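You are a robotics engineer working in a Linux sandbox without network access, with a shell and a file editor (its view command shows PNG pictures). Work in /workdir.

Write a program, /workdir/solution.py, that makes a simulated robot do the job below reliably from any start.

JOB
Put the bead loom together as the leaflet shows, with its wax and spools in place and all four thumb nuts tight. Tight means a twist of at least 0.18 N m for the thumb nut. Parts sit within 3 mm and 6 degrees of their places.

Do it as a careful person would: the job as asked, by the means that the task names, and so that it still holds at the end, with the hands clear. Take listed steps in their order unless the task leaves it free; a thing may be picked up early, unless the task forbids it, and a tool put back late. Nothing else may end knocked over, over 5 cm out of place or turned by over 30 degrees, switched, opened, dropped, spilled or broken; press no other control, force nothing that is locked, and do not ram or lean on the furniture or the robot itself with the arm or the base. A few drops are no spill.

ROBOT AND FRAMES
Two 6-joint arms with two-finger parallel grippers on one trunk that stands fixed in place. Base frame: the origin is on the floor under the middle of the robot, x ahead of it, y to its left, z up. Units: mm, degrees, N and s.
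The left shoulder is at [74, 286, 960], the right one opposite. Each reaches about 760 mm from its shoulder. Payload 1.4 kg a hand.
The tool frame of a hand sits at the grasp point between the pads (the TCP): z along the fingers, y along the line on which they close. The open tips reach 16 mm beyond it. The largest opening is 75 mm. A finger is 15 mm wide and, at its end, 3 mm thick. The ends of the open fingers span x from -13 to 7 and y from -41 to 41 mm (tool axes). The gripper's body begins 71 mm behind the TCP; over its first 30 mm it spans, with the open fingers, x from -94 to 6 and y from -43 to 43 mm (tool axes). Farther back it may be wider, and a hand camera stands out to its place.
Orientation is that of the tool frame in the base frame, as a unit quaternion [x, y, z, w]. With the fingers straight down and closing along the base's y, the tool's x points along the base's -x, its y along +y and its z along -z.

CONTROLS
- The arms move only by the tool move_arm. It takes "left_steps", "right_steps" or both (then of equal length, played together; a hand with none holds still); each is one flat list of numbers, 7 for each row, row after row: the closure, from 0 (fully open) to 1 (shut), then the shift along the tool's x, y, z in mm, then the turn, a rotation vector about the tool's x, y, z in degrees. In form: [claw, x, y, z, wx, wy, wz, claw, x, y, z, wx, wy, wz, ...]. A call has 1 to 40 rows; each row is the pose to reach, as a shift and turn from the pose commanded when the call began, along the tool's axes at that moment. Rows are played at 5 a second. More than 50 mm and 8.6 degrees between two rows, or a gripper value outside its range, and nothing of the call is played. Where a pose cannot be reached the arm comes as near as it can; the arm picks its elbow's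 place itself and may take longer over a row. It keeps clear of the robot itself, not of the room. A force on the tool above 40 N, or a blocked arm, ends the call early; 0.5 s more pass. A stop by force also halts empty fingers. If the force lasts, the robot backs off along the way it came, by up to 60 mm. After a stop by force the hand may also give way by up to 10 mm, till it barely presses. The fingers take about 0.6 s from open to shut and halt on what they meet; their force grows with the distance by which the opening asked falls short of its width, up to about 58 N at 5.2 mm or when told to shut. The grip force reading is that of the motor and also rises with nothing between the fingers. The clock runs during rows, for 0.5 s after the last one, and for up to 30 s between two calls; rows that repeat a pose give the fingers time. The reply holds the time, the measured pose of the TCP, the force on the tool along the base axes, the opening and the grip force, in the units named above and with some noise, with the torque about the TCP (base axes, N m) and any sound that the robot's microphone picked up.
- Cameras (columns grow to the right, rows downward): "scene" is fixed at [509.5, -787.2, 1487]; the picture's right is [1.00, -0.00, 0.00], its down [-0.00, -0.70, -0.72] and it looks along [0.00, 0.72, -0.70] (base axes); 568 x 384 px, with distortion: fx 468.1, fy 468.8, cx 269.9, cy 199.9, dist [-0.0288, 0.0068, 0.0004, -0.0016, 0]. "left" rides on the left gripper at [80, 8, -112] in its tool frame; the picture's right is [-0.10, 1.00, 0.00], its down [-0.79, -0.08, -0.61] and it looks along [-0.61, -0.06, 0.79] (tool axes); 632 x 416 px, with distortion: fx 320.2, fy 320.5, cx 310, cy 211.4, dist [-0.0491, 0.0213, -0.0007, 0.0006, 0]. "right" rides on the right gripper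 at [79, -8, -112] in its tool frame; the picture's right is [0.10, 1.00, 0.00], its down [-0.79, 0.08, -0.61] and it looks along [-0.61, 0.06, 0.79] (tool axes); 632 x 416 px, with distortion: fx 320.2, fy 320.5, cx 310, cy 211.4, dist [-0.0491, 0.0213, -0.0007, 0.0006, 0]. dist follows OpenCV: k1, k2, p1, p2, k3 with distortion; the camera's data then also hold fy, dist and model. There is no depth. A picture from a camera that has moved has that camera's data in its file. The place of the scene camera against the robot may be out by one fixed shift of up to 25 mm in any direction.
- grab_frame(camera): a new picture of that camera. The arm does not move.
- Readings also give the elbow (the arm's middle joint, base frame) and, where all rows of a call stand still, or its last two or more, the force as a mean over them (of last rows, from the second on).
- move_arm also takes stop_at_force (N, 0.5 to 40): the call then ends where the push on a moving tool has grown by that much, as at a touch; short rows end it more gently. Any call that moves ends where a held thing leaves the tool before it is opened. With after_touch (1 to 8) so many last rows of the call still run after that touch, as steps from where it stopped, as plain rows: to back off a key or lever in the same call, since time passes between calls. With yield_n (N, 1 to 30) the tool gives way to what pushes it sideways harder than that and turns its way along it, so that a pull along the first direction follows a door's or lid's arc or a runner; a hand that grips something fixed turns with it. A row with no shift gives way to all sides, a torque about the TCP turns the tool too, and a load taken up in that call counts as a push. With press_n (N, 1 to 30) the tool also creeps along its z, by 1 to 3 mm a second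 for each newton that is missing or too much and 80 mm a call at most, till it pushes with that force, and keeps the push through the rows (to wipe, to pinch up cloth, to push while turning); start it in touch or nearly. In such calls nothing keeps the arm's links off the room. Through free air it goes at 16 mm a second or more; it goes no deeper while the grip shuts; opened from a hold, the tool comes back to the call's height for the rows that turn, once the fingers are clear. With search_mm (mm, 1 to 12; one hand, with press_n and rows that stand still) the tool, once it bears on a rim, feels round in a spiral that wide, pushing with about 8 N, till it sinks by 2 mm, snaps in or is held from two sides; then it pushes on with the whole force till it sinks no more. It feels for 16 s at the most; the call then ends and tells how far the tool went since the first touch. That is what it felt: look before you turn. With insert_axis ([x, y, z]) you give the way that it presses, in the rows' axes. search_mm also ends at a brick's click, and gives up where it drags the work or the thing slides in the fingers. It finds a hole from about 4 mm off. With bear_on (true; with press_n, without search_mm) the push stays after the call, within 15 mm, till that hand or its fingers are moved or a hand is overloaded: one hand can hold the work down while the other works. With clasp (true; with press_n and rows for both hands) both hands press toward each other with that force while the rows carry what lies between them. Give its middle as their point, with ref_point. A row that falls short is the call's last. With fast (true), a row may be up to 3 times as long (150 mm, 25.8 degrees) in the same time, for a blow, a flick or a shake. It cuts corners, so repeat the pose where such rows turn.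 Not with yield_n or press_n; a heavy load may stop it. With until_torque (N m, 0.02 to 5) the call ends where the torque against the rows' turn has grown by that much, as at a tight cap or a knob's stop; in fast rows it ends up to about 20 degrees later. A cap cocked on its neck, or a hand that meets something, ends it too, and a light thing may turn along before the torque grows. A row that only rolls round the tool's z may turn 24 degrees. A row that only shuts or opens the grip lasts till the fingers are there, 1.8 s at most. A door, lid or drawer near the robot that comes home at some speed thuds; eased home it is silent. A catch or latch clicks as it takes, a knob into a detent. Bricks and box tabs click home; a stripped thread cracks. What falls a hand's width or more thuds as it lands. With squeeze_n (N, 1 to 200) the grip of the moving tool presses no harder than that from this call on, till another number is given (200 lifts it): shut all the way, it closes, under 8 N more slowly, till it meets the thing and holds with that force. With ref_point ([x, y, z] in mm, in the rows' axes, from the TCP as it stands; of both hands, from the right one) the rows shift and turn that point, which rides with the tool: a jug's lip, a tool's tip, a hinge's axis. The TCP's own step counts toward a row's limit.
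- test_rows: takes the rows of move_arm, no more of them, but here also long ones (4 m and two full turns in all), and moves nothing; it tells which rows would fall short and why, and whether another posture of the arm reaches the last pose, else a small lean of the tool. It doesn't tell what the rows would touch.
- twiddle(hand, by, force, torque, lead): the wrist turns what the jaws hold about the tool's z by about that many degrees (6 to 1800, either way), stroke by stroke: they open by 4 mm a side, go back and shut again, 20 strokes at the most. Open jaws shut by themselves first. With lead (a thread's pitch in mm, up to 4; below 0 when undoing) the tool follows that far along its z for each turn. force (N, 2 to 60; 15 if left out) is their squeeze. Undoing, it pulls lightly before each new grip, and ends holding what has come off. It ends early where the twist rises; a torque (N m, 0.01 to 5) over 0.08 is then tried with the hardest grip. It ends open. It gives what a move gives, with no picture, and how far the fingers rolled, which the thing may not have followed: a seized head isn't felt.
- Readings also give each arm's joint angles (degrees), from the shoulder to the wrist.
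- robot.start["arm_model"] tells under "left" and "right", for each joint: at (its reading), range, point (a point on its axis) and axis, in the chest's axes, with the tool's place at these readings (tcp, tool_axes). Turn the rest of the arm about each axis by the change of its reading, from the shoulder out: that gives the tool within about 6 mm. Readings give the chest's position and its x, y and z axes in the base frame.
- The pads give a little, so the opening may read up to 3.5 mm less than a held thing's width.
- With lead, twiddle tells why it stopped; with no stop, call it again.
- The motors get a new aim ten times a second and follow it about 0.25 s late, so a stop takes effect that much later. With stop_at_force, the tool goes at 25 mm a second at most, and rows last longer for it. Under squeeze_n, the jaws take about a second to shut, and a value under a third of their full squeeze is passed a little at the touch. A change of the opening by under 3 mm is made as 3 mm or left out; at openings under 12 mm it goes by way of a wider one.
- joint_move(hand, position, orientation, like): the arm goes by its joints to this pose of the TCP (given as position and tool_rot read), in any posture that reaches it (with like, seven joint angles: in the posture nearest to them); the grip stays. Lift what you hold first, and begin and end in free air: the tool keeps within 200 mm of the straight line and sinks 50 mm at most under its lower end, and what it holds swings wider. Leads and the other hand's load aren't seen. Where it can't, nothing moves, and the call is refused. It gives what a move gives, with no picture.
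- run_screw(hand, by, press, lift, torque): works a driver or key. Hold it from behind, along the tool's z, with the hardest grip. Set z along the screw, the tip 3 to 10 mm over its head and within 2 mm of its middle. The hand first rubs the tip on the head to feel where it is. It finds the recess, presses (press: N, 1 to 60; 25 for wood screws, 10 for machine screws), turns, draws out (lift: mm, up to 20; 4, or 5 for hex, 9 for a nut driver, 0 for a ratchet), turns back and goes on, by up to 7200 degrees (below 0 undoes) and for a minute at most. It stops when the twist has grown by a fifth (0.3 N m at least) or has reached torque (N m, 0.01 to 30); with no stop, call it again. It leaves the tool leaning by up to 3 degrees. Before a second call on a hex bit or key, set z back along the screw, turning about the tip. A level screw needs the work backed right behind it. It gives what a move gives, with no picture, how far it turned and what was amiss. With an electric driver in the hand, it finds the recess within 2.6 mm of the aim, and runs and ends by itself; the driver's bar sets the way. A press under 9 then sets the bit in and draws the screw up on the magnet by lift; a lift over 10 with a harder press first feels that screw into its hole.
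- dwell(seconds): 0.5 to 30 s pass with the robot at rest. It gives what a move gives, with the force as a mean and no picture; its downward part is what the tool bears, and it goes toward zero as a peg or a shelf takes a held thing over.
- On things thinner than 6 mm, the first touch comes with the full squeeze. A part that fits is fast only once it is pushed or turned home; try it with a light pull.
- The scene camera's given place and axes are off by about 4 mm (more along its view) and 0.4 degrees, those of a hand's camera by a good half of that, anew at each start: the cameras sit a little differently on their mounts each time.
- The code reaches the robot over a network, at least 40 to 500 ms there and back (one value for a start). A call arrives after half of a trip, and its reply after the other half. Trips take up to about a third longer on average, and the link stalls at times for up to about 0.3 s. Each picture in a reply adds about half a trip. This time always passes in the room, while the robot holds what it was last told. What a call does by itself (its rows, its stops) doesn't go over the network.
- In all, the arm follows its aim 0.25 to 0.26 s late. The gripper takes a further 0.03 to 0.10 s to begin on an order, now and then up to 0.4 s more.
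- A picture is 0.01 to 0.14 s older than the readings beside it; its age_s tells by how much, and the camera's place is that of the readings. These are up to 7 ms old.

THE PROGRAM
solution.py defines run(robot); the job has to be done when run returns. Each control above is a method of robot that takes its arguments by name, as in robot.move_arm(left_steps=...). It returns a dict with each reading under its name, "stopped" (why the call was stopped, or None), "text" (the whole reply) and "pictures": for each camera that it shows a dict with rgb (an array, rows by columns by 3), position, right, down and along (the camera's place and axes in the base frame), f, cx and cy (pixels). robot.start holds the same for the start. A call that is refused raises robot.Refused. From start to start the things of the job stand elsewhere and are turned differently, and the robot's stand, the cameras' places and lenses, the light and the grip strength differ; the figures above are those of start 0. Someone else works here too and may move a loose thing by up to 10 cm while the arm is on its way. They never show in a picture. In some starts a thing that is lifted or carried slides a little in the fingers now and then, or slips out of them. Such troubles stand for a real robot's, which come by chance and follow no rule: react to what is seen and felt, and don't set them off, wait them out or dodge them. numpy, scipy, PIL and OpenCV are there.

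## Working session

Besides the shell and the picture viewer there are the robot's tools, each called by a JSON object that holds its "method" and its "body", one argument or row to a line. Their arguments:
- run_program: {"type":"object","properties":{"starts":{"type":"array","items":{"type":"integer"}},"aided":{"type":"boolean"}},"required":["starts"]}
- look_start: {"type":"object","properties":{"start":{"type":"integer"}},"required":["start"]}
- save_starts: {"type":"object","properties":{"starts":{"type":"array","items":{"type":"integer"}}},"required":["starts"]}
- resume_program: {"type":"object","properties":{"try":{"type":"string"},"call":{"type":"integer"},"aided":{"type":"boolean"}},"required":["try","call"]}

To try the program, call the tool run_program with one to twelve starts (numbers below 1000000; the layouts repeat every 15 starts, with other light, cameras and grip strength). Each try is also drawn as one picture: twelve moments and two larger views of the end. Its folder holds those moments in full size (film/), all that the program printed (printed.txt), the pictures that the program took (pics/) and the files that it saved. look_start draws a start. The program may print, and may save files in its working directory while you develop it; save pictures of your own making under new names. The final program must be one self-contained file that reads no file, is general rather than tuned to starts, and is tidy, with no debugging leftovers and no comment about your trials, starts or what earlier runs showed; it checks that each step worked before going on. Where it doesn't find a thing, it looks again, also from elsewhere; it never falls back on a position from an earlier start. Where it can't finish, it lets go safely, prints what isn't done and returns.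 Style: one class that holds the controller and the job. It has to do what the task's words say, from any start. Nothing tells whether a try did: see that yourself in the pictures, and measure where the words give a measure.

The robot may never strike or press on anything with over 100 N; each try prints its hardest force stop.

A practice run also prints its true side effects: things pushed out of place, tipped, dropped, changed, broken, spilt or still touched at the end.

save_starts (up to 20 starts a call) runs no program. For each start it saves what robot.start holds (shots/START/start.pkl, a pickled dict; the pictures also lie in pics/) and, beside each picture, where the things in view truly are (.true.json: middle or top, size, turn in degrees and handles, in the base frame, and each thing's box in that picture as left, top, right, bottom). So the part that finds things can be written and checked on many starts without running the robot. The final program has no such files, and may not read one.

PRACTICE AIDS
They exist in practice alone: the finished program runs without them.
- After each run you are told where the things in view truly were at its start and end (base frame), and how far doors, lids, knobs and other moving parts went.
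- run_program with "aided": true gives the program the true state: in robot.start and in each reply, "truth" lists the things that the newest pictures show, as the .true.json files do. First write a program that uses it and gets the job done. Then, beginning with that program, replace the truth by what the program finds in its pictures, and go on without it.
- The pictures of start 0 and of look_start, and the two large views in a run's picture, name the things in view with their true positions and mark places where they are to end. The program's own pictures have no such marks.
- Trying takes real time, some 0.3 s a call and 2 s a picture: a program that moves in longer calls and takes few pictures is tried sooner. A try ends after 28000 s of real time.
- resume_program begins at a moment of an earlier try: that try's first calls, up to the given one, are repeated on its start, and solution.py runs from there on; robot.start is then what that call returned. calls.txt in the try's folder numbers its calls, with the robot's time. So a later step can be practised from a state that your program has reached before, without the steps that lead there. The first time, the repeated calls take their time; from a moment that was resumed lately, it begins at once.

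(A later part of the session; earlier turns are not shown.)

```bash
cd /workdir; cat src/30_matching.py src/40_filter.py
```

```text
def colour_logs(view):
    """For each pixel: how warm, how green and how bright it is, as logarithms."""
    logs = np.log(view.image + 8)
    return logs[..., 0] - logs[..., 2], logs[..., 1] - (logs[..., 0] + logs[..., 2]) / 2, logs.mean(axis=2)


def rays_to_height(view, camera, pixels, height):
    """Where the rays through the pixels meet a level plane."""
    matrix = np.array([[view.focal[0], 0, view.centre[0]], [0, view.focal[1], view.centre[1]], [0, 0, 1]])
    flat = cv2.undistortPoints(np.asarray(pixels, float).reshape(-1, 1, 2), matrix, view.distortion).reshape(-1, 2)
    rays = np.c_[flat, np.ones(len(flat))] @ camera[:3, :3].T
    return camera[:3, 3] + rays * ((height - camera[2, 3]) / np.minimum(rays[:, 2], -1e-3))[:, None]


def table_tint(view, camera):
    """The colour of the table top, which is the coolest large surface in front of the robot."""
    ground = np.array([[x, y, TABLE] for x in range(200, 700, 8) for y in range(-400, 400, 8)])
    pixels = project(view, carry(inverse(camera), ground))
    columns, rows = np.round(pixels[in_sight(view, pixels)]).astype(int).T
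    colours = np.stack(colour_logs(view), axis=-1)[rows, columns]
    colours = colours[colours[:, 2] > np.median(colours[:, 2]) - 0.6]
    return np.median(colours[np.abs(colours[:, 0] - np.percentile(colours[:, 0], 15)) < 0.07], axis=0)


def sort_colours(view, tint):
    """Gives the view a map (0 to 1) for each colour that matters, judged against the table's."""
    def ramp(values, zero, one):
        return np.clip((values - zero) / (one - zero), 0, 1).astype(np.float32)

    warm, green, bright = (logs - usual for logs, usual in zip(colour_logs(view), tint))
    hue, coloured = green / np.maximum(warm, 0.3), ramp(warm, 0.38, 0.52)
    glare, dimmest = ramp(view.image[..., 0], 238, 250), view.image.min(axis=2)
    white = np.maximum(ramp(np.log(dimmest + 8) - tint[2], 0.1, 0.22) * ramp(warm, 0.08, 0.14), ramp(dimmest, 232, 244))
    view.colours = dict(
        table=ramp(np.abs(warm + 0.03), 0.22, 0.14) * ramp(np.abs(green), 0.07, 0.04) * ramp(bright, -1.3, -1.0) * (1 - glare),
        red=coloured * ramp(hue, -0.1, -0.2), brown=coloured * ramp(hue, -0.22, -0.14) * ramp(hue, 0.04, 0.015),
        pale=np.maximum(coloured * ramp(hue, 0.24, 0.18), glare * ramp(warm, 0.25, 0.35)) * ramp(hue, 0.01, 0.04),
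        yellow=coloured * ramp(hue, 0.1, 0.16), white=white * ramp(green, 0.08, 0.04))
    blank = cv2.morphologyEx((view.colours["white"] > 0.5).astype(np.uint8), cv2.MORPH_CLOSE, np.ones((5, 5), np.uint8))
    view.colours["print"] = np.zeros_like(white)
    for outline in cv2.findContours(blank, cv2.RETR_EXTERNAL, cv2.CHAIN_APPROX_SIMPLE)[0]:
        cv2.fillConvexPoly(view.colours["print"], cv2.convexHull(outline), 1.0)


def own_colour(view, model):
    return np.minimum(sum(view.colours[name] for name in model.colours.split()), 1.0)


def colour_fit(view, model, placed):
    """For poses in the camera's frame: the shares of the part that are in sight and show its colour,
    and the shares round it that are in sight, show another colour and show the table."""
    def look_up(points, *maps):
        pixels = project(view, carry(placed, points))
        seen = in_sight(view, pixels, 1)
        columns, rows = np.moveaxis(np.where(seen[..., None], np.round(pixels), 0).astype(int), -1, 0)
        return np.stack([seen] + [seen * values[rows, columns] for values in maps])

    own, table = own_colour(view, model), view.colours["table"]
    inside = look_up(model.inside, own, table).mean(axis=-1)
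    around = np.maximum(*(look_up(points, 1 - own, table) for points in model.around)).mean(axis=-1)
    score = 1.3 * inside[1] - 0.3 * inside[0] - 0.7 * inside[2] + 1.5 * around[1] + 0.5 * around[2] - around[0]
    return Record(score=score / 2, seen=np.minimum(inside[0], around[0]), own=inside[1] / (inside[0] + 1e-6),
                  bare=inside[2] / (inside[0] + 1e-6), other=around[1] / (around[0] + 1e-6),
                  table=around[2] / (around[0] + 1e-6))


def coarse_search(placed, spread, score):
    """The change of a pose, within its spread (6 x 6), that scores best; the score also takes the round (0 to 5)."""
    draws = np.random.default_rng(0)
    values, vectors = np.linalg.eigh(spread)
    scale = vectors * np.sqrt(np.maximum(values, 0))
    middle, scatter = np.zeros(6), 1.5 * np.eye(6)
    for number, count in enumerate((1200, 400, 300, 300, 300, 200)):
        samples = middle + draws.standard_normal((count, 6)) @ scatter.T
        best = samples[np.argsort(0.004 * (samples ** 2).sum(axis=1) - score(placed @ twist(samples @ scale.T), number))[:16]]
        middle = best[:6].mean(axis=0)
        scatter = np.linalg.cholesky(np.cov(best.T) + 0.15 * scatter @ scatter.T)
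    return scale @ middle


def edge_fit(view, poses, points, normals, reach):
    """For poses in the camera's frame, how well edge points with these normals lie on the picture's edges."""
    layers = np.round(np.arctan2(normals[:, 1], normals[:, 0]) * 6 / np.pi).astype(int) % 6
    pixels = project(view, carry(poses, points))
    seen = in_sight(view, pixels, 1)
    columns, rows = np.moveaxis(np.where(seen[..., None], np.round(pixels), 0).astype(int), -1, 0)
    return np.where(seen, edge_maps(view, reach)[layers, rows, columns], 0.3).mean(axis=-1)


def edge_search(view, placed, points, normals, spread):
    """The change of a pose that lays its edge points best on the picture's edges."""
    reaches = (20 if spread[0, 0] > 16 else 12, 12, 5, 5, 2, 2)
    return coarse_search(placed, spread, lambda poses, number: edge_fit(view, poses, points, normals, reaches[number]))


def lengthwise_search(view, placed, points, normals, done, doubt):
    """The shift along a long part at which its ends and holes fit best; so much of the doubt is used up already."""
    shares = np.linspace(-3, 3, 61)
    shifts = shares * doubt - done
    return shifts[np.argmax(edge_fit(view, placed @ shift(shifts[:, None] * X), points, normals, 2) - 0.004 * shares ** 2)]


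def pixel_change(view, placed, points):
    """How the points' pixels (n x 2) follow a change of the pose (n x 2 x 6)."""
    pixels = project(view, carry(placed @ twist(0.01 * np.eye(7, 6, -1)), points))
    return np.moveaxis(pixels[1:] - pixels[0], 0, -1) / 0.01


def match(view, model, placed, spread, others, search=None):
    """Fits a model to the picture, starting from a pose in the camera's frame and its spread (6 x 6).

    Others are the solids that may hide it: (model, pose, whether it goes along with a correction).
    Where the spread is wide, a search by "colours" or by "edges" comes first.
    Returns the pose, the share of edges found, and the curvature and slope of the fit.
    """
    shown = visible_edges(view, model, placed, [], 12.0)[0]
    change = pixel_change(view, placed, shown if len(shown) else model.corners)
    doubt, offset = np.sqrt(np.einsum("nai,ij,naj->", change, spread, change) / (2 * len(change))), np.zeros(6)
    if doubt > 4 and search == "colours":
        offset, doubt = coarse_search(placed, spread, lambda poses, _: colour_fit(view, model, poses).score), 3.0
    elif doubt > 3 and search == "edges":
        points, _, normals = visible_edges(view, model, placed, [(model, placed)], 5.0)
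        if len(points):
            offset, doubt = edge_search(view, placed, points, normals, spread), 2.5
    stiffness = np.linalg.inv(spread)
    for number, blur in enumerate(np.geomspace(np.clip(doubt, 1.5, 5.0), 1.0, 3)):
        guess = placed @ twist(offset)
        solids = [(other, guess @ inverse(placed) @ at if along else at) for other, at, along in others]
        points, pixels, normals = visible_edges(view, model, guess, [(model, guess)] + solids)
        if len(points) < 10:
            return None
        rates = np.einsum("na,nai->ni", normals, pixel_change(view, guess, points))
        coarseness = np.maximum(1.0, 0.35 * view.focal[0] / carry(guess, points)[:, 2])
        steps, strengths = find_steps(view, pixels, normals, np.ceil(2.5 * max(blur, coarseness.max())))
        worth, step = 1.2 / np.sqrt(len(points)) / (0.5 * coarseness) ** 2, np.zeros(6)
        for share in np.geomspace(1, 0.6, 5):
            width = share * np.maximum(blur, coarseness)[:, None]
            weights = strengths * np.exp(-0.5 * ((steps - (rates @ step)[:, None]) / width) ** 2)
            weights /= weights.sum(axis=1, keepdims=True) + 0.15
            curvature = rates.T @ (rates * (worth * weights.sum(axis=1))[:, None])
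            slope = rates.T @ (worth * (weights * steps).sum(axis=1))
            step = np.linalg.solve(curvature + stiffness, slope - stiffness @ offset)
        offset = untwist(twist(offset) @ twist(step))
        if number == 0 and search == "colours" and model.body[0] > 3 * model.body[1]:
            offset[0] += lengthwise_search(view, placed @ twist(offset), points, normals, offset[0], np.sqrt(spread[0, 0]))
    return Record(pose=placed @ twist(offset), support=weights.sum(axis=1).mean(), count=len(points),
                  curvature=curvature, slope=slope - curvature @ step)


def likely_places(view, camera, model, taken):
    """Poses on the table where the picture's colours, outside the taken pixels, suggest such a part."""
    _, width, _, top = model.body
    middle = carry(model.resting, model.inside.mean(axis=0))
    rows, columns = 2 * np.array(np.nonzero(((own_colour(view, model) > 0.6) & ~taken & ~view.blocked)[::2, ::2]))
    if not len(rows):
        return []
    places = rays_to_height(view, camera, np.c_[columns, rows], TABLE + middle[2])
    bare = cv2.erode(view.colours["table"], np.ones((3, 3))) > 0.8
    to_table = cv2.distanceTransform((~bare).astype(np.uint8), cv2.DIST_L2, 3)[rows, columns]
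    to_table *= np.linalg.norm(places - camera[:3, 3], axis=1) / view.focal[0]
    places = places[(places[:, 0] > 60) & (np.linalg.norm(places[:, :2], axis=1) < 1100) & (to_table < 2 * width + top)]
    places = places[np.unique(np.round(places[:, :2] / (2.5 + width / 6)), axis=0, return_index=True)[1]]
    if not len(places):
        return []
    yaws = np.zeros(1) if model.round else np.arange(-180, 0, 5.0 if model.kind == "side" else 10.0)
    places = places[::1 + len(places) * len(yaws) // 60000]
    poses = (shift(places)[:, None] @ turn(Z, yaws) @ shift(-middle)).reshape(-1, 4, 4)
    scores = np.concatenate([colour_fit(view, model, inverse(camera) @ some @ model.resting).score
                             for some in np.array_split(poses, 1 + len(poses) // 4000)])
    found = []
    while len(found) < (3 if model.fall else 7) and scores.max() > 0.3:
        found.append(poses[np.argmax(scores)])
        offsets = carry(inverse(found[-1]), carry(poses, middle)) - middle
        scores[(np.abs(offsets[:, :2]) < np.array(model.body[:2]) + 10).all(axis=1)] = 0
    # The colours hardly tell which way a fallen part points.
    ways = 1 if model.round or not model.fall else 20 if SHAPES[model.kind].round else 2
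    return [place @ turn(Z, 360 * way / ways) @ model.resting for place in found for way in range(ways)]


# --------------------------------------------------------------------------------------- filter

COUNTS = dict(bed=1, leaflet=1, rest=1, side=2, comb=2, roller=2, spool=2, wax=1, nut=4)
SLOTS = dict(left=slice(0, 36), right=slice(36, 72), scene=slice(72, 78))
# How a part may slide between the pads, in its own axes.
SLIDE = np.array([1.0, 0.15, 1.0, 0.3, 1.5, 0.3])
# How far a hand may stray from where it is believed to be.
STRAY = np.array([4.0, 4.0, 4.0, 1.0, 1.0, 1.0])
GROUND = np.array([[[x, y, TABLE] for y in range(-900, 901, 10)] for x in range(100, 1001, 10)])


def on_table(millimetres, degrees):
    """The spread of a part that stands level."""
    return np.array([millimetres, millimetres, 0.15, 0.05, 0.05, degrees])


def new_world(start):
    """All that is believed: the arms' and cameras' errors, then six numbers for each part's pose."""
    spread = np.r_[ARM_SPREAD, ARM_SPREAD, 15, 15, 15, 0.4, 0.4, 0.4, np.zeros(6 * sum(COUNTS.values()))]
    world = Record(arms={hand: read_arm(start, hand) for hand in HANDS}, parts=[], fitted=[], read={}, opening={}, tints={},
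                   mishaps=[], unmounted=list(HANDS), bare=np.zeros(GROUND.shape[:2], bool),
                   mean=np.r_[ARM_ERRORS, ARM_ERRORS, np.zeros(len(spread) - 2 * len(ARM_ERRORS))], cov=np.diag(spread ** 2))
    note_readings(world, start)
    world.first_read = dict(world.read)
    world.mounts = {hand: inverse(world.read[hand]) @ read_picture(start["pictures"][hand]).given for hand in HANDS}
    world.mounts["scene"] = read_picture(start["pictures"]["scene"]).given
    for kind, count in COUNTS.items():
        for _ in range(count):
            first = SLOTS["scene"].stop + 6 * len(world.parts)
            world.parts.append(Record(kind=kind, model=SHAPES[kind], slot=slice(first, first + 6), parent=None,
                                      base=np.eye(4), known=False, seen=False, fit=None, misses=0, dropped=False, turned=0.0))
    world.bed, world.leaflet, world.rest = world.parts[:3]
    for hand in HANDS:
        trust_home(world, hand)
    return world


def trust_home(world, hand):
    """Takes in that an arm's errors nearly cancel where its hand hangs close in front of its shoulder."""
    arm = world.arms[hand]
    home = pose(pointing(0)[:3, :3], [300.0, arm.base[1], 985.0])
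    absorb(world, lambda state: true_tool(arm, state[..., SLOTS[hand]], home),
           Record(pose=home, curvature=np.diag([1, 1, 1, 0, 0, 0]) / 3.0 ** 2, slope=np.zeros(6)))


def note_readings(world, reply):
    """Takes in the arms' readings; the farther an arm has moved, the less its remainder tells."""
    for hand in HANDS:
        read = pose(Rotation.from_quat(reply[hand + "_tool_rot"]).as_matrix(), reply[hand + "_position"])
        way = untwist(inverse(world.read.get(hand, read)) @ read)
        kept = np.exp(-np.linalg.norm(way[:3]) / 250 - np.linalg.norm(way[3:]) / 50)
        slot = np.arange(len(world.mean))[SLOTS[hand]][REMAINDER]
        world.mean[slot] *= kept
        world.cov[slot] *= kept
        world.cov[:, slot] *= kept
        world.cov[slot, slot] += (1 - kept ** 2) * ARM_SPREAD[REMAINDER] ** 2
        world.read[hand], world.opening[hand] = read, reply[hand + "_grip_width"]


def where(world, thing, state=None):
    """The true pose of a part or of a hand's tool, as believed or for given states."""
    state = world.mean if state is None else state
    if thing is None:
        return np.eye(4)
    if isinstance(thing, str):
        return true_tool(world.arms[thing], state[..., SLOTS[thing]], world.read[thing])
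    return where(world, thing.parent, state) @ thing.base @ twist(state[..., thing.slot])


def camera_pose(world, camera, state=None):
    errors = (world.mean if state is None else state)[..., SLOTS[camera]]
    if camera == "scene":
        return world.mounts[camera] @ twist(errors)
    return where(world, camera, state) @ world.mounts[camera] @ twist(errors[..., MOUNT])
< truncated lines 256-276 >
...."""
    set_part(world, part, None, where(world, part) if last is None else last, np.zeros(6))
    part.known, part.seen, part.misses = False, False, 1


def let_fall(world, part):
    """Believes that a part lies somewhere below, any way up."""
    lose(world, part)
    part.dropped = True


def hand_over(world, part, parent):
    """From now on the part moves with another parent; what is known of its pose is kept."""
    base, rates = linearised(lambda state: inverse(where(world, parent, state)) @ where(world, part, state), world.mean)
    world.cov[part.slot] = rates @ world.cov
    world.cov[:, part.slot] = world.cov @ rates.T
    part.parent, part.base, world.mean[part.slot] = parent, base, 0


def fit_in(world, part, seat):
    """From now on the part sits on the bed; unless it is a nut that has yet to be turned, it counts as a piece of it."""
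    set_part(world, part, world.bed, seat, [0.6, 0.6, 0.4, 0.2, 0.2, 0.2])
    if part.kind != "nut" or part.turned:
        world.parts = [other for other in world.parts if other is not part]
        world.fitted.append(part)
        world.bed.model = joined(world.bed.model, part.model, seat)


def absorb(world, relative, fit, limit=np.inf, bias=np.zeros(6)):
    """Updates the belief by a match that may be off by the bias, unless it surprises by more than the limit; tells whether it did."""
    state = world.mean
    for _ in range(3):
        predicted, rates = linearised(relative, state)
        miss = untwist(inverse(fit.pose) @ predicted) + rates @ (world.mean - state)
        spread = rates @ world.cov @ rates.T + np.outer(bias, bias)
        softened = np.linalg.inv(np.eye(6) + fit.curvature @ spread)
        pull = softened @ (fit.slope - fit.curvature @ miss)
        state = world.mean + world.cov @ rates.T @ pull
    if pull @ spread @ pull > limit:
        return False
    world.mean = state
    world.cov = world.cov - world.cov @ rates.T @ softened @ fit.curvature @ rates @ world.cov
    world.cov = (world.cov + world.cov.T) / 2
    return True


def fit_fingers(world, view, hand):
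    """Finds how the camera sits on its mount from where it sees its own fingers."""
    def relative(state):
        return inverse(world.mounts[hand] @ twist(state[..., SLOTS[hand]][..., MOUNT]))

    placed, rates = linearised(relative, world.mean)
    bare = changed(view, blocked=np.zeros_like(view.blocked))
    fit = match(bare, finger_shape(world.opening[hand]), placed, rates @ world.cov @ rates.T, [])
    return bool(fit and fit.support > 0.45 and absorb(world, relative, fit))


def prepare(world, picture, camera):
    """A picture with its colours sorted, and the hands and their platform masked out."""
    view = read_picture(picture)
    view.camera = camera
    if camera in HANDS:
        world.read[camera] = view.given @ inverse(world.mounts[camera])
    back = inverse(camera_pose(world, camera))
    hulls = [carry(back @ where(world, hand), hull) for hand in HANDS for hull in hand_hulls(world.opening[hand])]
    view.blocked = cv2.dilate(silhouette(view, hulls + [carry(back, PLATFORM_TOP)]), np.ones((5, 5), np.uint8)) > 0
    if camera not in world.tints:
        world.tints[camera] = table_tint(view, inverse(back))
    sort_colours(view, world.tints[camera])
    return view


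def map_table(world, view):
    """Notes where the view shows the bare table."""
    camera, ground = camera_pose(world, view.camera), GROUND.reshape(-1, 3)
    pixels = project(view, carry(inverse(camera), ground))
    seen = np.flatnonzero(in_sight(view, pixels) & (unit(camera[:3, 3] - ground)[:, 2] > 0.45))
    columns, rows = np.round(pixels[seen]).astype(int).T
    world.bare.flat[seen] |= view.colours["table"][rows, columns] > 0.9


def match_part(world, view, part, leeway):
    """Matches a part where it is believed to be, give or take the leeway."""
    def relative(state):
        return inverse(camera_pose(world, view.camera, state)) @ where(world, part, state)

    def box(model, at):
        pixels = project(view, carry(at, model.corners))
        return pixels.min(axis=0) - 15, pixels.max(axis=0) + 15

    placed, rates = linearised(relative, world.mean)
    back, (low, high), others = inverse(camera_pose(world, view.camera)), box(part.model, placed), []
    for other in world.parts:
        if other.known and other is not part:
            at = back @ where(world, other)
            first, last = box(other.model, at)
            if (first < high).all() and (last > low).all():
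                others.append((other.model, at, part.parent not in HANDS and other.parent not in HANDS))
    search = "edges" if part.parent is not None or (part is world.bed and world.fitted) else "colours"
    return relative, match(view, part.model, placed, rates @ world.cov @ rates.T + np.diag(np.square(leeway)), others, search)


def align_colours(world, view):
    """Where the camera's place among the parts is much in doubt, lays them all at once on the picture's colours."""
    def relative(state):
        return inverse(camera_pose(world, view.camera, state)) @ where(world, parts[0], state)

    parts = [part for part in world.parts if part.known and part.parent not in HANDS]
    if len(parts) < 2:
        return
    placed, rates = linearised(relative, world.mean)
    spread = rates @ world.cov @ rates.T
    if np.trace(spread[:3, :3]) < 12.0 ** 2:
        return
    layout = [(part.model, inverse(where(world, parts[0])) @ where(world, part)) for part in parts]
    placed = placed @ twist(coarse_search(placed, spread, lambda poses, _: sum(
        colour_fit(view, model, poses @ at).score for model, at in layout)))
    agreeing = [carry(at, model.inside) for model, at in layout if colour_fit(view, model, placed @ at).score > 0.4]
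    if len(agreeing) > 1:
        points = np.vstack(agreeing)
        change = pixel_change(view, placed, points[in_sight(view, project(view, carry(placed, points)))]).reshape(-1, 6)
        absorb(world, relative, Record(pose=placed, curvature=change.T @ change / len(change) / 2.0 ** 2, slope=np.zeros(6)))


def align_edges(world, view, parts):
    """Where the edges of the parts in a hand's view fit badly, tries whether all fit after one shift of the hand."""
    def relative(state):
        return inverse(camera_pose(world, view.camera, state)) @ where(world, fixed[0], state) @ anchor

    back, fixed = inverse(camera_pose(world, view.camera)), [part for part in parts if part.parent not in HANDS]
    solids = [(part.model, back @ where(world, part)) for part in parts]
    edges = [(visible_edges(view, model, at, solids, 7.0), at) for part, (model, at) in zip(parts, solids) if part.parent not in HANDS]
    if sum(len(found[0]) for found, _ in edges) < 60:
        return
    placed = back @ where(world, view.camera)
    points = np.vstack([carry(inverse(placed) @ at, found[0]) for found, at in edges])
    normals = np.vstack([found[2] for found, _ in edges])
    before = edge_fit(view, placed, points, normals, 2)
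    if before > 0.52:
        return
    anchor = inverse(where(world, fixed[0])) @ where(world, view.camera)
    rates = linearised(relative, world.mean)[1]
    change = edge_search(view, placed, points, normals, rates @ world.cov @ rates.T + np.diag(np.square(STRAY)))
    placed = placed @ twist(change)
    TRACE("align", before, edge_fit(view, placed, points, normals, 2), change, len(points))
    if edge_fit(view, placed, points, normals, 2) > max(before + 0.08, 0.42):
        slopes = np.einsum("na,nai->ni", normals, pixel_change(view, placed, points))
        fit = Record(pose=placed, curvature=slopes.T @ slopes / len(slopes), slope=np.zeros(6))
        if not absorb(world, relative, fit, limit=9):
            slot = np.arange(len(world.mean))[SLOTS[view.camera]][REMAINDER]
            world.cov[slot, slot] += np.square(STRAY)
            absorb(world, relative, fit)


def follow_load(world, view, part):
    """Measures how a part sits in the hand: as before, unless it fits clearly better after a slide."""
    trials = [(doubt, *match_part(world, view, part, doubt * SLIDE)) for doubt in (0.3, 2.0, 5.0)]
    trials = [trial for trial in trials if trial[2]]
    if trials:
        usual = trials[0][2].count
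        doubt, relative, part.fit = max(trials, key=lambda t: t[2].support * min(t[2].count / usual, 1) ** 0.5 - 0.012 * t[0])
        part.seen = part.fit.support > 0.33 and colour_fit(view, part.model, part.fit.pose).bare < 0.3
        if part.seen:
            loosen(world, part, doubt * SLIDE)
            absorb(world, relative, part.fit, bias=np.r_[unit(inverse(part.fit.pose)[:3, 3]), 0, 0, 0] * (4 if part.model.round else 1))
        TRACE("load", [(t[0], round(t[2].support, 2), t[2].count) for t in trials], doubt)


def follow_parts(world, view):
    """Matches all known parts that the view should show, the largest first."""
    def area(part):
        hulls = [carry(inverse(camera_pose(world, view.camera)) @ where(world, part), hull) for hull in part.model.hulls]
        return np.count_nonzero(silhouette(view, hulls) & ~view.blocked) if part.known else 0

    align_colours(world, view)
    by_size = sorted(((area(part), part) for part in world.parts), key=lambda item: -item[0])
    if view.camera in HANDS:
        align_edges(world, view, [part for size, part in by_size if size >= 60 and part is not world.leaflet])
    for size, part in by_size:
        part.seen, part.fit = False, None
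        if part.parent == view.camera:
            follow_load(world, view, part)
        if size < 60 or part.parent == view.camera or part is world.leaflet:
            part.seen |= part.known and part is world.leaflet
            continue
        leeway = STRAY if part.parent in HANDS else on_table(0.8, 0.5)
        relative, part.fit = match_part(world, view, part, leeway)
        if not part.fit:
            continue
        colours = colour_fit(view, part.model, part.fit.pose)
        if part.fit.support > 0.3 and colours.bare < 0.3:
            if not absorb(world, relative, part.fit, limit=16):
                loosen(world, part, 2 * leeway)
                absorb(world, relative, part.fit)
            part.seen, part.misses = True, 0
        elif colours.seen > 0.5 and (colours.bare > 0.3 or part.fit.support < 0.2):
            part.misses += 1


def looks_of(world, kind):
    """The models to look for: a part that was dropped may lie any way up."""
    dropped = any(part.kind == kind and part.dropped and not part.seen for part in world.parts)
    return [world.bed.model] if kind == "bed" else [SHAPES[kind], *(FALLEN.get(kind, []) if dropped else [])]


def candidates(world, view, model, taken):
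    """Where the view shows such a part on the table, outside the taken pixels."""
    kind, found = model.kind, []
    for place in likely_places(view, camera_pose(world, view.camera), model, taken):
        if kind in ("bed", "rest") and abs(wrap(heading(place) - heading(where(world, getattr(world, kind))))) > 90:
            place = place @ turn(Z, 180.0)
        placed, rates = linearised(lambda state: inverse(camera_pose(world, view.camera, state)) @ place, world.mean)
        spread = rates @ world.cov @ rates.T + np.diag(on_table(3 + model.body[0] / 12, 5.0) ** 2)
        back = inverse(camera_pose(world, view.camera))
        others = [(part.model, back @ where(world, part), False) for part in world.parts if part.seen]
        fit = match(view, model, placed, spread, others, "colours")
        if fit:
            colours = colour_fit(view, model, fit.pose)
            whole = colours.seen > (0.55 if kind in ("bed", "leaflet") else 0.85)
            TRACE(view, kind, place, fit, colours)
            apart = kind == "leaflet" or (colours.other > 0.7 and colours.table > 0.35 and colours.bare < 0.15)
            if whole and apart and fit.support > 0.5 and colours.own > 0.5:
                found.append(Record(model=model, place=place, fit=fit, quality=fit.support + colours.score))
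    return found


def discover(world, view, kinds):
    """Looks for parts that aren't known yet, or aren't where they were believed to be."""
    def taken():
        back = inverse(camera_pose(world, view.camera))
        hulls = [carry(back @ where(world, part), hull) for part in world.parts if part.seen for hull in part.model.hulls]
        return cv2.dilate(silhouette(view, hulls), np.ones((3, 3), np.uint8)) > 0

    def owner(find):
        free = [p for p in world.parts if p.kind == find.model.kind and not p.seen and p.parent not in HANDS]
        away = {id(p): np.linalg.norm(where(world, p)[:2, 3] - find.place[:2, 3]) for p in free if p.known}
        close = [p for p in free if p.known and away[id(p)] < 20 + p.model.body[1]]
        missed = [p for p in free if p.known and p.misses and away[id(p)] < 150]
        return min(close or missed or [p for p in free if not p.known], key=lambda p: away.get(id(p), -p.dropped), default=None)

    for group in (["bed"], ["leaflet"], ["rest"], ["side"], ["comb", "roller"], ["spool", "wax", "nut"]):
        if not any(p.kind in group and p.kind in kinds and not p.seen for p in world.parts):
            continue
        models = [model for kind in group if kind in kinds or kind != "roller" for model in looks_of(world, kind)]
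        finds = [find for model in models for find in candidates(world, view, model, taken())]
        for find in sorted(finds, key=lambda find: -find.quality):
            covered = silhouette(view, [carry(find.fit.pose, hull) for hull in find.model.hulls]) > 0
            part = owner(find)
            if part is None or taken()[covered].mean() > 0.4:
                continue
            part.model = find.model
            set_part(world, part, None, find.place, on_table(40.0, 0.1 if part.model.round else 15.0))
            absorb(world, lambda state: inverse(camera_pose(world, view.camera, state)) @ where(world, part, state), find.fit)
            part.seen, part.fit = True, find.fit


def recheck(world, view, part):
    """Looks whether a lost part sits on one of its seats or, if it is a roller, still on the rest."""
    places, last = [(world.bed, seat) for seat in free_seats(world, part.kind)], where(world, part)
    if part.kind == "roller":
        places += [(world.rest, slot) for slot in vacant(world, "roller", world.rest, REST_SLOTS)]
    part.model = SHAPES[part.kind]
    for parent, place in places:
        set_part(world, part, parent, place, [3.0 if parent is world.rest else 1.0, 1.0, 0.7, 0.3, 0.5, 0.5])
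        relative, fit = match_part(world, view, part, np.zeros(6))
        colours = fit and colour_fit(view, part.model, fit.pose)
        if fit and fit.count > 40 and fit.support > (0.42 if parent is world.rest else 0.5) and colours.own > 0.5 and colours.seen > 0.6:
            absorb(world, relative, fit)
            return fit_in(world, part, place) if parent is world.bed else None
    lose(world, part, last)


def TRACE(*a):
    pass
```

```bash
cd /workdir; sed -n 72,102p src/40_filter.py; cat src/50_planning.py
```

```text
def camera_pose(world, camera, state=None):
    errors = (world.mean if state is None else state)[..., SLOTS[camera]]
    if camera == "scene":
        return world.mounts[camera] @ twist(errors)
    return where(world, camera, state) @ world.mounts[camera] @ twist(errors[..., MOUNT])


def linearised(function, state):
    """A pose that depends on the state, and how it changes in its own axes (6 x n)."""
    poses = function(state + 0.001 * np.eye(len(state) + 1, len(state), -1))
    return poses[0], untwist(inverse(poses[0]) @ poses[1:]).T / 0.001


def set_part(world, part, parent, base, spread):
    """Believes anew that a part has this pose in its parent's frame."""
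    part.parent, part.base, part.known, part.misses = parent, base, True, 0
    world.mean[part.slot] = world.cov[part.slot] = world.cov[:, part.slot] = 0
    loosen(world, part, spread)


def loosen(world, part, spread):
    world.cov[part.slot, part.slot] += np.diag(np.square(spread))


def lose(world, part, last=None):
    """Gives up the belief in where a part is; its last place is kept as a hint."""
    set_part(world, part, None, where(world, part) if last is None else last, np.zeros(6))
    part.known, part.seen, part.misses = False, False, 1


def let_fall(world, part):


# ------------------------------------------------------------------------------------- planning

CELL, MAP_CORNER, MAP_SHAPE = 2.0, np.array([-200.0, -1000.0]), (650, 1000)
MARGINS = (2.0, 4.0, 7.0, 14.0, 30.0)
RELAY_COST, STROKE_STEP, NUT_OPENING, EASY_ELBOW, RUN_UP = 9.0, 4.0, 38.0, 52.0, 110.0


def cells(points):
    index = np.round((points[..., :2] - MAP_CORNER) / CELL).astype(int)
    return np.clip(index[..., 0], 0, MAP_SHAPE[0] - 1), np.clip(index[..., 1], 0, MAP_SHAPE[1] - 1)


def open_floor(world):
    """Points on the floor between which no wall can stand: round the table, the platform and the hands' first places."""
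    table = GROUND[cv2.erode(world.bare.astype(np.uint8), np.ones((3, 3), np.uint8), borderValue=0) > 0]
    points = np.vstack([table, PLATFORM_TOP, *(carry(read, hand_points(SHUT)) for read in world.first_read.values())])
    corners = points[cv2.convexHull(points[:, :2].astype(np.float32), returnPoints=False)]
    return (corners * [1, 1, 0] + ring(np.zeros(3), Z, 30, 8)[0]).reshape(-1, 3)


def height_maps(world, without=(), extra=()):
    """How high a point has to stay over each spot to keep each margin from walls, robot and the parts that stand still."""
    hulls = [open_floor(world), PLATFORM_TOP, *extra]
    for part in world.parts:
        if not part.known or part.parent in HANDS or any(part is other for other in without):
            continue
        at = where(world, part)
        if part.kind == "leaflet":
            slope = np.tan(np.radians(LEAFLET_SLOPE))
            hulls += [carry(at, box_corners([-215, y, 0], [215, 200, min((y + 8) * slope, 270)])) for y in range(-4, 150, 4)]
        else:
            hulls += [carry(at, hull) for hull in part.model.hulls]
    heights = np.full(MAP_SHAPE, 3000, np.float32)
    for hull in sorted(hulls, key=lambda hull: hull[:, 2].max()):
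        outline = np.round((hull[:, 1::-1] - MAP_CORNER[::-1]) / CELL * 8).astype(np.int32)
        cv2.fillConvexPoly(heights, cv2.convexHull(outline), float(hull[:, 2].max()), shift=3)
    discs = [cv2.getStructuringElement(cv2.MORPH_ELLIPSE, (2 * int(margin / CELL) + 1,) * 2) for margin in MARGINS]
    return np.array([np.maximum(cv2.dilate(heights, disc) + 0.7 * margin, TABLE + 1) for disc, margin in zip(discs, MARGINS)])


def hand_points(opening):
    """Points all over the fingers, the gripper's body, the wrist and the camera, in the tool frame."""
    points = [skin([-94, -44, -101], [6, 44, -71], 9), skin([72, -20, -130], [94, 20, -106], 12),
              skin([-10, -6, -135], [72, 6, -120], 12)]
    points += [ring(np.array([-44.0, 0, z]), Z, 33 if z > -230 else 62, 16)[0] for z in range(-110, -270, -14)]
    for z in np.r_[16:-5:-4, -10:-72:-7]:
        back, thickness = (np.interp(-z, -FINGER[:, 0], FINGER[:, i]) for i in (1, 2))
        outline = skin([back, 0, -1], [FINGER_FRONT, thickness, 1], 7)
        outline = np.unique(outline * [1, 1, 0], axis=0) + [0, opening / 2, z]
        points += [outline, outline * [1, -1, 1]]
    return np.vstack(points)


HAND_OUTLINE = hand_points(45.0)[::3]


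def part_points(model):
    return skin(model.corners.min(axis=0), model.corners.max(axis=0), 7)


def room(maps, poses, points):
    """For each pose, how many of the margins all the points keep."""
    kept = []
    for some in np.array_split(poses, 1 + len(poses) // 300):
        placed = carry(some, points)
        rows, columns = cells(placed)
        kept.append(sum((placed[..., 2] > layer[rows, columns]).all(axis=-1).astype(int) for layer in maps))
    return np.concatenate(kept)


def reading_for(world, hand, goals, rounds=4):
    """What the arm has to read for its tool to be truly at the goals."""
    reads = goals
    for _ in range(rounds):
        reads = reads @ inverse(true_tool(world.arms[hand], world.mean[SLOTS[hand]], reads)) @ goals
    return reads


def body_gap(arm, reads):
    """How much farther than the robot demands the hand stays from the platform, and its camera from the arm's column."""
    points, camera = carry(reads, HAND_OUTLINE), carry(reads, [87.0, 0.0, -118.0])
    column = np.array([[*arm.base[:2], PLATFORM[1, 2]], [*arm.base[:2], 1000.0]])
    return np.minimum(np.linalg.norm(points - np.clip(points, *PLATFORM), axis=-1).min(axis=-1) - 19,
                      np.linalg.norm(camera - np.clip(camera, *column), axis=-1) - 88)


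def slack_at(world, hand, goals):
    """How far an arm keeps from its limits (degrees or mm) at true poses, both as it stands and as it reads."""
    arm, reads = world.arms[hand], reading_for(world, hand, goals, 2)
    return np.minimum(joints_for(arm, np.array([goals, reads]))[1].min(axis=0), body_gap(arm, reads))


def effort(world, hand, maps, tools, points, lift):
    """How hard it is to come down by lift to each tool pose.

    It is infinite if out of reach or in the way of things, and higher where something has gone wrong before.
    """
    flat = tools.reshape(-1, 4, 4)
    joints, slack = joints_for(world.arms[hand], flat)
    costs, near = np.full(len(flat), np.inf), np.flatnonzero(slack > 2)
    if len(near):
        slack[near] = slack_at(world, hand, np.array([flat[near], shift(lift * Z) @ flat[near]])).min(axis=0)
        near = np.flatnonzero(slack > 2)
    if len(near):
        stretch = np.maximum(EASY_ELBOW - joints[near, 2], 0) / 14
        costs[near] = np.array([np.inf, 4, 1.2, 0.3, 0, 0])[room(maps, flat[near], points)] + 8 / slack[near] + stretch
    for mishap in [tool for owner, tool in world.mishaps if owner == hand]:
        alike = np.einsum("nij,ij->n", flat[:, :3, :3], mishap[:3, :3]) > 2.85
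        costs += 1.5 * (alike & (np.linalg.norm((flat - mishap)[:, :2, 3], axis=1) < 25))
    return costs.reshape(tools.shape[:-2])


def hold_on(model):
    """Where a part is gripped: its width, its top, how deep the fingers go, and places along it with their costs."""
    if model.fall:
        length, width, bottom, top = SHAPES[model.kind].body
        body, height = carry(model.lie, box_corners([-length, -width, bottom], [length, width, top])), model.body[3]
        places = {0: 0} if length == width else {47: 0, -47: 0, 30: 4, -30: 4, 10: 8, -10: 8}
        return np.ptp(body[:, 1]), height, height - max(body[:, 2].mean() - 6, 2.5), places
    return {"wax": (32.0, 20.0, 11.0, {0: 0}), "spool": (27.0, 39.3, 20.0, {0: 0}), "nut": (27.0, NUT_HEIGHT, 11.0, {0: 0}),
            "side": (18.3, SIDE_HEIGHT, 24.0, {0: 1, 22: 0, -22: 0.2, 45: 2, -45: 2}),
            "comb": (22.0, COMB_HEIGHT, 9.3, {0: 0, 14: 0.2, -14: 0.2, 28: 1, -28: 1, 44: 3, -44: 3}),
            "roller": (26.0, 13.0, 22.0, {0: 0, 10: 0.1, -10: 0.1, 20: 0.5, -20: 0.5})}[model.kind]


def grips_for(model):
    """The ways to hold a part: tool poses in its frame, the points between the pads, costs, and its width there."""
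    width, top, depth, offsets = hold_on(model)
    leans, poses, pads, costs = (-34, -28, -20, -10, 0, 8, 14, 20, 26, 32, 38, 44, 50, 55), [], [], []
    for flip, lean, offset in product((0, 180), leans[:-1], offsets) if model.fall else product([0], leans[2:], offsets):
        hole_in_sight = any(-62 < x - offset < np.interp(lean, (0, 14, 26), (42, 70, 150)) for x in (-STUD_X, STUD_X))
        pads.append([offset, 0, top - depth / 2])
        poses.append(standing(offset, 0, flip, top - depth) @ fingertips(lean, min(depth / 2, 8)))
        costs.append((lean / 35) ** 2 + offsets[offset] + 4 * (model is SHAPES["side"] and not hole_in_sight))
        if SHAPES[model.kind].round:
            costs[-1] += min(((min(model.fall, 90) - righting(model, poses[-1])) / 10) ** 2, 10)
    return Record(poses=np.array(poses), pads=np.array(pads), costs=np.array(costs), width=width)


def righting(model, tool):
    """By how many degrees the tool can turn a fallen round part back up, before its camera or its back meets the table."""
    return min((50 if tool[1, 1] > 0 else 34) - np.degrees(np.arctan2(tool[0, 2], -tool[2, 2])), model.fall) if model.fall else 0.0


def fingertips(lean, bite):
    """The leaning tool with its lowest point at height zero, and its pads over the origin that far from their tips."""
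    tool = pointing(0, lean)
    sunk = carry(tool, [[FINGER_FRONT - 0.5, 0, 16], [-7, 0, 16]])[:, 2].min()
    return shift([-carry(tool, [-3, 0, 16 - bite])[0], 0, -sunk]) @ tool


def same_as(model):
    """The turns that leave a part looking the same."""
    if model.round:
        return turn(Z, np.arange(0, 360, 12.0))
    flips = turn(Z, [0.0] if model.fall and model.kind != "spool" else [0.0, 180.0])
    return (flips[:, None] @ turn(X, np.arange(-40, 41, 10.0))).reshape(-1, 4, 4) if model.kind == "roller" else flips


def approaches(model, width):
    """The ways to meet a part, as (turn, opening, cost): squarely, or askew so that the closing fingers set it straight."""
    ways = [(np.eye(4), width + 18, 0.0)]
    for sign in (-1, 1):
        if model is SHAPES["side"]:
            ways += [(turn(X, sign * angle), width + 18 + angle / 2, (angle / 11) ** 2) for angle in (8, 16, 23, 30)]
        if model.kind == "comb":
            ways += [(turn(Z, sign * angle), min(width + 18 + 0.8 * angle, FULL_OPENING), angle / 8) for angle in (15, 30, 42, 52)]
    return ways


def taking(world, hand, model, at, maps, maps_without):
    """For each grip on a part at this pose: the least cost to take it so, the tool's pose in its frame, the opening."""
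    grips, alike = grips_for(model), same_as(model)[:, None]
    costs, tools, openings = [], [], []
    for askew, opening, cost in approaches(model, grips.width):
        swung = alike @ shift(grips.pads) @ askew @ shift(-grips.pads)
        efforts = effort(world, hand, maps, at @ swung @ grips.poses, hand_points(opening), 25) + cost
        if cost:
            free = room(maps_without, (shift(6 * Z) @ at @ swung).reshape(-1, 4, 4), part_points(model)).reshape(efforts.shape)
            efforts += np.array([8, 3, 1, 0, 0, 0])[free]
        costs += list(efforts)
        tools += list(swung @ grips.poses)
        openings += [opening] * len(alike)
    best, each = np.argmin(costs, axis=0), np.arange(len(grips.poses))
    return Record(costs=np.array(costs)[best, each] + grips.costs, tools=np.array(tools)[best, each], openings=np.array(openings)[best])


def putting(world, hand, model, at, maps, lift):
    """For each grip: the least cost to set a part down at this pose, and the tool's pose in that frame."""
    grips = grips_for(model)
    tools = same_as(model)[:, None] @ grips.poses
    efforts = effort(world, hand, maps, at @ tools, hand_points(grips.width + 7), lift)
    return Record(costs=efforts.min(axis=0), tools=tools[efforts.argmin(axis=0), np.arange(len(grips.poses))])


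def strokes_for(world, maps, seat):
    """The hand and the longest clockwise run of tool poses, relative to a nut on this seat, with which to turn it."""
    angles, best = -np.arange(0, 720, STROKE_STEP), Record(worth=0, hand=None, tools=[])
    for hand in HANDS:
        for lean in (0, 10, 20, 28, 36, 44):
            tools = turn(Z, angles) @ shift((NUT_HEIGHT - 7.5) * Z) @ fingertips(lean, 8.5)
            fine = effort(world, hand, maps, seat @ tools, hand_points(NUT_OPENING), 8) < 6.1
            fine &= joints_for(world.arms[hand], seat @ tools)[0][:, 2] > EASY_ELBOW
            for first in np.flatnonzero(fine[1:] & ~fine[:-1]) + 1:
                run = tools[first:first + np.argmin(np.append(fine[first:], False))]
                if len(run) * (1 - lean / 100) > best.worth:
                    best = Record(worth=len(run) * (1 - lean / 100), hand=hand, tools=run)
    return best


def seats(kind):
    """Where parts of this kind belong, in the bed's frame."""
    both, sides_top = (-1, 1), BED_TOP + SIDE_HEIGHT
    return {"wax": [standing(0, 0, 0, BED_TOP)], "spool": [standing(i * PEG_X, 0, 0, BED_TOP) for i in both],
            "side": [standing(0, j * STUD_Y, 0, BED_TOP) for j in both],
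            "roller": [standing(i * NOTCH_X, 0, 90, BED_TOP + NOTCH_FLOOR + AXLE_RADIUS) for i in both],
            "comb": [standing(i * STUD_X, 0, 90, sides_top) for i in both],
            "nut": [standing(i * STUD_X, j * STUD_Y, 0, sides_top + COMB_HEIGHT + NUT_TRAVEL) for i in both for j in both]}[kind]


REST_SLOTS = [shift([0, side * REST_AXLE_X, REST_AXLE_HEIGHT]) for side in (-1, 1)]
# How far above its seat a part first meets what guides it there.
ENTRY = dict(wax=RING_TOP - BED_TOP, spool=PEG_TOP - BED_TOP, side=STUD_TOP - BED_TOP,
             roller=SIDE_HEIGHT - NOTCH_FLOOR + 8, comb=STUD_TOP - BED_TOP - SIDE_HEIGHT,
             nut=STUD_TOP - BED_TOP - SIDE_HEIGHT - COMB_HEIGHT - NUT_TRAVEL)


def vacant(world, kind, parent, places):
    taken = [part.base[:2, 3] for part in world.fitted + world.parts if part.kind == kind and part.parent is parent]
    return [place for place in places if all(np.linalg.norm(place[:2, 3] - other) > 10 for other in taken)]


def free_seats(world, kind):
    return vacant(world, kind, world.bed, seats(kind))


def free_spots(world, model, maps, count):
    """Some level poses on the table where it has been seen bare, and where nothing stands near such a part."""
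    draws = np.random.default_rng(0)
    x, y, yaw = draws.uniform([230, -480, 0], [560, 480, 180], (1500, 3)).T
    spots = shift(np.c_[x, y, np.full(len(x), TABLE)]) @ turn(Z, yaw)
    index = np.round((carry(spots, model.around[0])[..., :2] - GROUND[0, 0, :2]) / 10).astype(int)
    inner = cv2.erode(world.bare.astype(np.uint8), np.ones((5, 5), np.uint8), borderValue=0) > 0
    spots = spots[inner[np.maximum(index[..., 0], 0), index[..., 1]].all(axis=1)]
    points = carry(shift(3 * Z) @ grounded(model.resting, part_points(model)), part_points(model))
    return spots[np.argsort(-room(maps, spots, points), kind="stable")[:count]] if len(spots) else spots


def cheapest_move(part, takes, puts, parent, place):
    """The best hand and grip, given the costs of both hands at both ends."""
    costs = np.array([takes[hand].costs + puts[hand].costs for hand in HANDS])
    side, grip = np.unravel_index(np.argmin(costs), costs.shape)
    take, put, grips = takes[HANDS[side]], puts[HANDS[side]], grips_for(part.model)
    return Record(cost=costs[side, grip], urgency=put.costs[grip], hand=HANDS[side], part=part, parent=parent, place=place,
                  take=take.tools[grip], opening=take.openings[grip], grip=grips.poses[grip], put=put.tools[grip],
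                  width=grips.width, takes=takes, puts=puts)


def relays(world, move, maps):
    """The moves that set a part on a free spot, from where another grip or the other hand can take it on."""
    model = move.part.model
    for spot in free_spots(world, model, maps, 40) @ model.resting:
        downs = {hand: putting(world, hand, model, spot, maps, 25) for hand in HANDS}
        relay = cheapest_move(move.part, move.takes, downs, None, spot)
        relay.cost += 4 + min((downs[hand].costs + grips_for(model).costs + move.puts[hand].costs).min() for hand in HANDS)
        yield relay


def hooks(half, top):
    """Poses of the shut fingers just outside a part's face that lies this far along x, and what each costs."""
    points, tools, costs = hand_points(SHUT), [], []
    for yaw, skew, lean, roll in product((0, 90, 180, 270), (-20, 0, 20), (0, 20, 32, 44, 52, 58), (-90, 0, 90)):
        tool = pointing(yaw + skew, lean, roll)
        tips = carry(tool, points[points[:, 2] > -20])
        rise = 4.5 - tips[:, 2].min()
        low = tips[tips[:, 2] + rise < top + 3]
        tools.append(shift([half + 6 - low[:, 0].min(), -low[:, 1].mean(), rise]) @ tool)
        costs.append((lean / 50) ** 2 + abs(skew) / 15)
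    return np.array(tools), np.array(costs)


def drags(world, move, maps, at, depth=2):
    """The moves that shift a part along the table with the fingertips, so that it can be taken afterwards."""
    model, (length, width, _, top) = move.part.model, move.part.model.body
    points = skin([3 - length, 3 - width, 3], [length - 3, width - 3, top], 7)
    for face, half in ((0, length), (90, width), (180, length), (270, width)):
        tools, strain = hooks(half, top)
        tools = turn(Z, face) @ tools
        for distance in (60, 115):
            way = at @ shift(np.linspace(0, -distance, 6)[:, None] * turn(Z, face)[:3, 0])
            crowding = np.array([np.inf, 9, 6, 3, 1, 0])[room(maps, way, points)].max()
            costs = np.array([effort(world, hand, maps, way[:, None] @ tools, hand_points(SHUT), 20).max(axis=0) for hand in HANDS])
            side, best = np.unravel_index(np.argmin(costs + strain), costs.shape)
            cost, place = 1 + costs[side, best] + strain[best] + crowding, way[-1]
            if np.isfinite(cost):
                takes = {hand: taking(world, hand, model, place, maps, maps) for hand in HANDS}
                onward = [cheapest_move(move.part, takes, move.puts, None, None)]
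                if onward[0].cost > RELAY_COST and depth > 1:
                    onward += drags(world, move, maps, place, depth - 1)
                yield Record(cost=cost + min(option.cost for option in onward), hand=HANDS[side], part=move.part,
                             parent=None, place=place, take=tools[best], opening=SHUT, grip=None)


def plan_move(world, kind):
    """The next move for a loose part of this kind: to a seat, or to a better spot if no grip serves at both ends."""
    maps, free, moves = height_maps(world), free_seats(world, kind), []
    puts = [{hand: putting(world, hand, SHAPES[kind], where(world, world.bed) @ seat, maps, ENTRY[kind] + 8) for hand in HANDS} for seat in free]
    for part in world.parts:
        if part.kind == kind and part.known and part.parent is not world.bed:
            without = height_maps(world, [part])
            takes = {hand: taking(world, hand, part.model, where(world, part), maps, without) for hand in HANDS}
            moves.append([cheapest_move(part, takes, put, world.bed, seat) for put, seat in zip(puts, free)])
    shares = [[row[seat] for row, seat in zip(moves, order)] for order in permutations(range(len(free)), len(moves))]
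    share = min(shares, key=lambda share: sum(min(move.cost, 3 * RELAY_COST) for move in share))
    for move in sorted(share, key=lambda move: move.cost - 2 * min(move.urgency, RELAY_COST)):
        if move.cost > RELAY_COST:
            without = height_maps(world, [move.part])
            options = [move, *relays(world, move, without)]
            if kind == "comb":
                options += drags(world, move, without, where(world, move.part))
            move = min(options, key=lambda option: option.cost)
        if np.isfinite(move.cost):
            break
    return move


def plan_clearing(world):
    """A move that gets a nut or comb bar away from where the finished loom would wall it in, if there is any such."""
    bed, now = where(world, world.bed), height_maps(world)
    loom = [carry(bed @ seat, hull) for kind in ENTRY for seat in seats(kind) for hull in SHAPES[kind].hulls]
    loose = [part for part in world.parts if part.kind in ENTRY and part.known]
    later = height_maps(world, loose, loom)
    for part in loose:
        at = where(world, part)
        if part.kind in ("comb", "nut") and not part.model.fall and np.linalg.norm((at - bed)[:2, 3]) < 300:
            takes, walled = ({hand: taking(world, hand, part.model, at, maps, later) for hand in HANDS} for maps in (now, later))
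            if min(walled[hand].costs.min() for hand in HANDS) > 5 + min(takes[hand].costs.min() for hand in HANDS):
                puts = {hand: putting(world, hand, part.model, bed @ seats(part.kind)[0], now, 25) for hand in HANDS}
                moves = relays(world, Record(part=part, takes=takes, puts=puts), height_maps(world, [part], loom))
                return min((move for move in moves if np.isfinite(move.cost)), key=lambda move: move.cost, default=None)
    return None


def plan_pick(world, part):
    """The move that picks up a fallen part, or first drags it to where that can be done."""
    maps, without, at = height_maps(world), height_maps(world, [part]), where(world, part)
    takes = {hand: taking(world, hand, part.model, at, maps, without) for hand in HANDS}
    move = cheapest_move(part, takes, {hand: changed(take, costs=np.zeros_like(take.costs)) for hand, take in takes.items()}, None, None)
    return move if np.isfinite(move.cost) else min([move, *drags(world, move, without, at)], key=lambda move: move.cost)


def plan_set_down(world, hand, part):
    """The move that sets a held part on a free spot; a round one that had fallen is turned up as far as the hand can."""
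    model, maps, tool = part.model, height_maps(world), inverse(where(world, part)) @ where(world, hand)
    width, resting, yaws = grips_for(model).width, model.resting, [0.0, 180.0]
    if SHAPES[part.kind].round:
        resting, yaws = turn(Y, -righting(model, tool)), np.arange(0, 360, 20.0)
    resting = grounded(resting, np.vstack([model.corners, carry(tool, hand_points(width + 9)) - 1.5 * resting[2, :3]]))
    places = (free_spots(world, model, maps, 40)[:, None] @ turn(Z, yaws) @ resting).reshape(-1, 4, 4)
    costs = effort(world, hand, maps, places @ tool, hand_points(width + 9), 25)
    costs += np.linalg.norm((places - where(world, part))[:, :2, 3], axis=1) / 1000
    moves = [Record(cost=cost, hand=hand, part=part, parent=None, place=place, put=tool, width=width) for cost, place in zip(costs, places)]
    return min(moves, key=lambda move: move.cost, default=Record(cost=np.inf))


def plan_pass(world, giver, part):
    """The move with which the other hand takes a fallen part by its top, while the giver holds it in the air at the move's place."""
    taker, model, maps, draws = other_hand(giver), SHAPES[part.kind], height_maps(world), np.random.default_rng(0)
    held, grips = inverse(where(world, part)) @ where(world, giver), grips_for(model)
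    tools = (part.model.lie @ same_as(model)[:, None] @ grips.poses).reshape(-1, 4, 4)
    gaps = KDTree(carry(held, hand_points(world.opening[giver]))).query(carry(tools, HAND_OUTLINE))[0].min(axis=1)
    strain = np.resize(grips.costs, len(tools)) + np.where(gaps > 22, np.maximum(50 - gaps, 0) / 4, np.inf)
    chosen = np.argsort(strain)[:16]
    places = pose(Rotation.random(12000, random_state=0).as_matrix(), draws.uniform([300, -150, 880], [520, 150, 1100], (12000, 3)))
    slack = np.minimum(joints_for(world.arms[giver], places @ held)[1], joints_for(world.arms[taker], places[:, None] @ tools[chosen])[1].max(axis=1))
    places = places[np.argsort(-slack)[:150]]
    takes = places[:, None] @ tools[chosen]
    loaded = np.vstack([hand_points(FULL_OPENING), carry(inverse(held), part_points(part.model))])
    costs = sum(effort(world, taker, maps, takes @ shift(-back * Z), HAND_OUTLINE, 0)
                + effort(world, giver, maps, places @ held @ shift(-back / 2 * Z), loaded, 0)[:, None] for back in (0, RUN_UP))
    costs += strain[chosen] + 1 + takes[..., 2, 2]
    place, tool = np.unravel_index(np.argmin(costs), costs.shape)
    return Record(cost=costs[place, tool], hand=taker, part=part, place=places[place], take=tools[chosen[tool]],
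                  grip=grips.poses[chosen[tool] % len(grips.poses)], opening=grips.width + 24)


def alike_tools(model, in_hand):
    """The tool's poses in a place's frame that set a held part there."""
    alike = same_as(model)
    if model.round:
        alike = turn(Z, np.arange(0, 360, 2.0))
    elif model.kind == "roller":
        alike = (turn(Z, [0.0, 180.0])[:, None] @ turn(X, np.arange(-90, 90, 2.0))).reshape(-1, 4, 4)
    return alike @ inverse(in_hand)


def departure(model, at, place):
    """How far a part is from a place: sideways, upwards and in degrees."""
    placed, axis = inverse(place) @ at, 2 if model.round else 0
    angle = np.degrees(np.arccos(min(abs(placed[axis, axis]), 1.0)))
    return np.linalg.norm((at - place)[:2, 3]), (at - place)[2, 3], angle if model.kind == "roller" else max(angle, tilt(placed))


def joint_path(arm, corners, step, turn_step):
    """Tool poses along straight lines in joint space, no farther apart than the steps."""
    path = []
    for first, last in zip(corners, corners[1:]):
        fine = forward(arm, np.linspace(first, last, 9))[0]
        ways = untwist(inverse(fine[:-1]) @ fine[1:])
        count = 8 * max(np.linalg.norm(ways[:, :3], axis=1).max() / step, np.linalg.norm(ways[:, 3:], axis=1).max() / turn_step)
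        path.append(forward(arm, np.linspace(first, last, 2 + int(count))[1:])[0])
    return np.concatenate(path)


def route(world, hand, maps, points, start, goal):
    """The corners (joint angles) of a short and clear way between two poses as the arm reads them, or None."""
    arm, errors, draws = world.arms[hand], world.mean[SLOTS[hand]], np.random.default_rng(0)
    first, last = joints_for(arm, np.array([start, goal]))[0]
    ups = [np.array([0, -raised, 0, 0, 0, 0]) for raised in (0.0, 8.0, 18.0, 32.0)]
    ways = [[first, first + up, last + down, last] for up in ups for down in ups]
    for _ in range(40):
        tuck = draws.normal([0, -20, 15, 0, 0, 0], [4, 12, 20, 15, 10, 10])
        ways.append([first, first + ups[1], first + tuck, last + tuck, last + ups[1], last])
    best, lowest = None, np.inf
    for number, corners in enumerate(ways):
        corners = [corner for corner, before in zip(corners, [None] + corners) if before is None or np.abs(corner - before).max() > 1e-6]
        if len(corners) < 2:
            return [first, last]
        if number >= len(ups) ** 2 and lowest < 60:
            break
        inner = np.array(corners[1:-1]).reshape(-1, 6)
        inner = np.vstack([inner, true_joints(arm, errors, inner)]) if len(inner) else inner
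        if ((inner < arm.limits[:, 0] + 1) | (inner > arm.limits[:, 1] - 1)).any():
            continue
        path = joint_path(arm, corners, 12.0, 4.0)
        if len(path) * 0.15 < lowest:
            tools = true_tool(arm, errors, path)
            rising = np.cumprod(np.diff(path[:, 2, 3], prepend=start[2, 3]) > 5) * (np.arange(len(path)) < 3)
            kept = np.maximum(room(maps, tools, points), rising)
            cost = len(path) * 0.15 + np.array([np.inf, 40, 12, 4, 1, 0])[kept].sum()
            cost += 4 * np.maximum(10 - body_gap(arm, path), 0).sum()
            if cost < lowest:
                best, lowest = corners, cost
    return best
```

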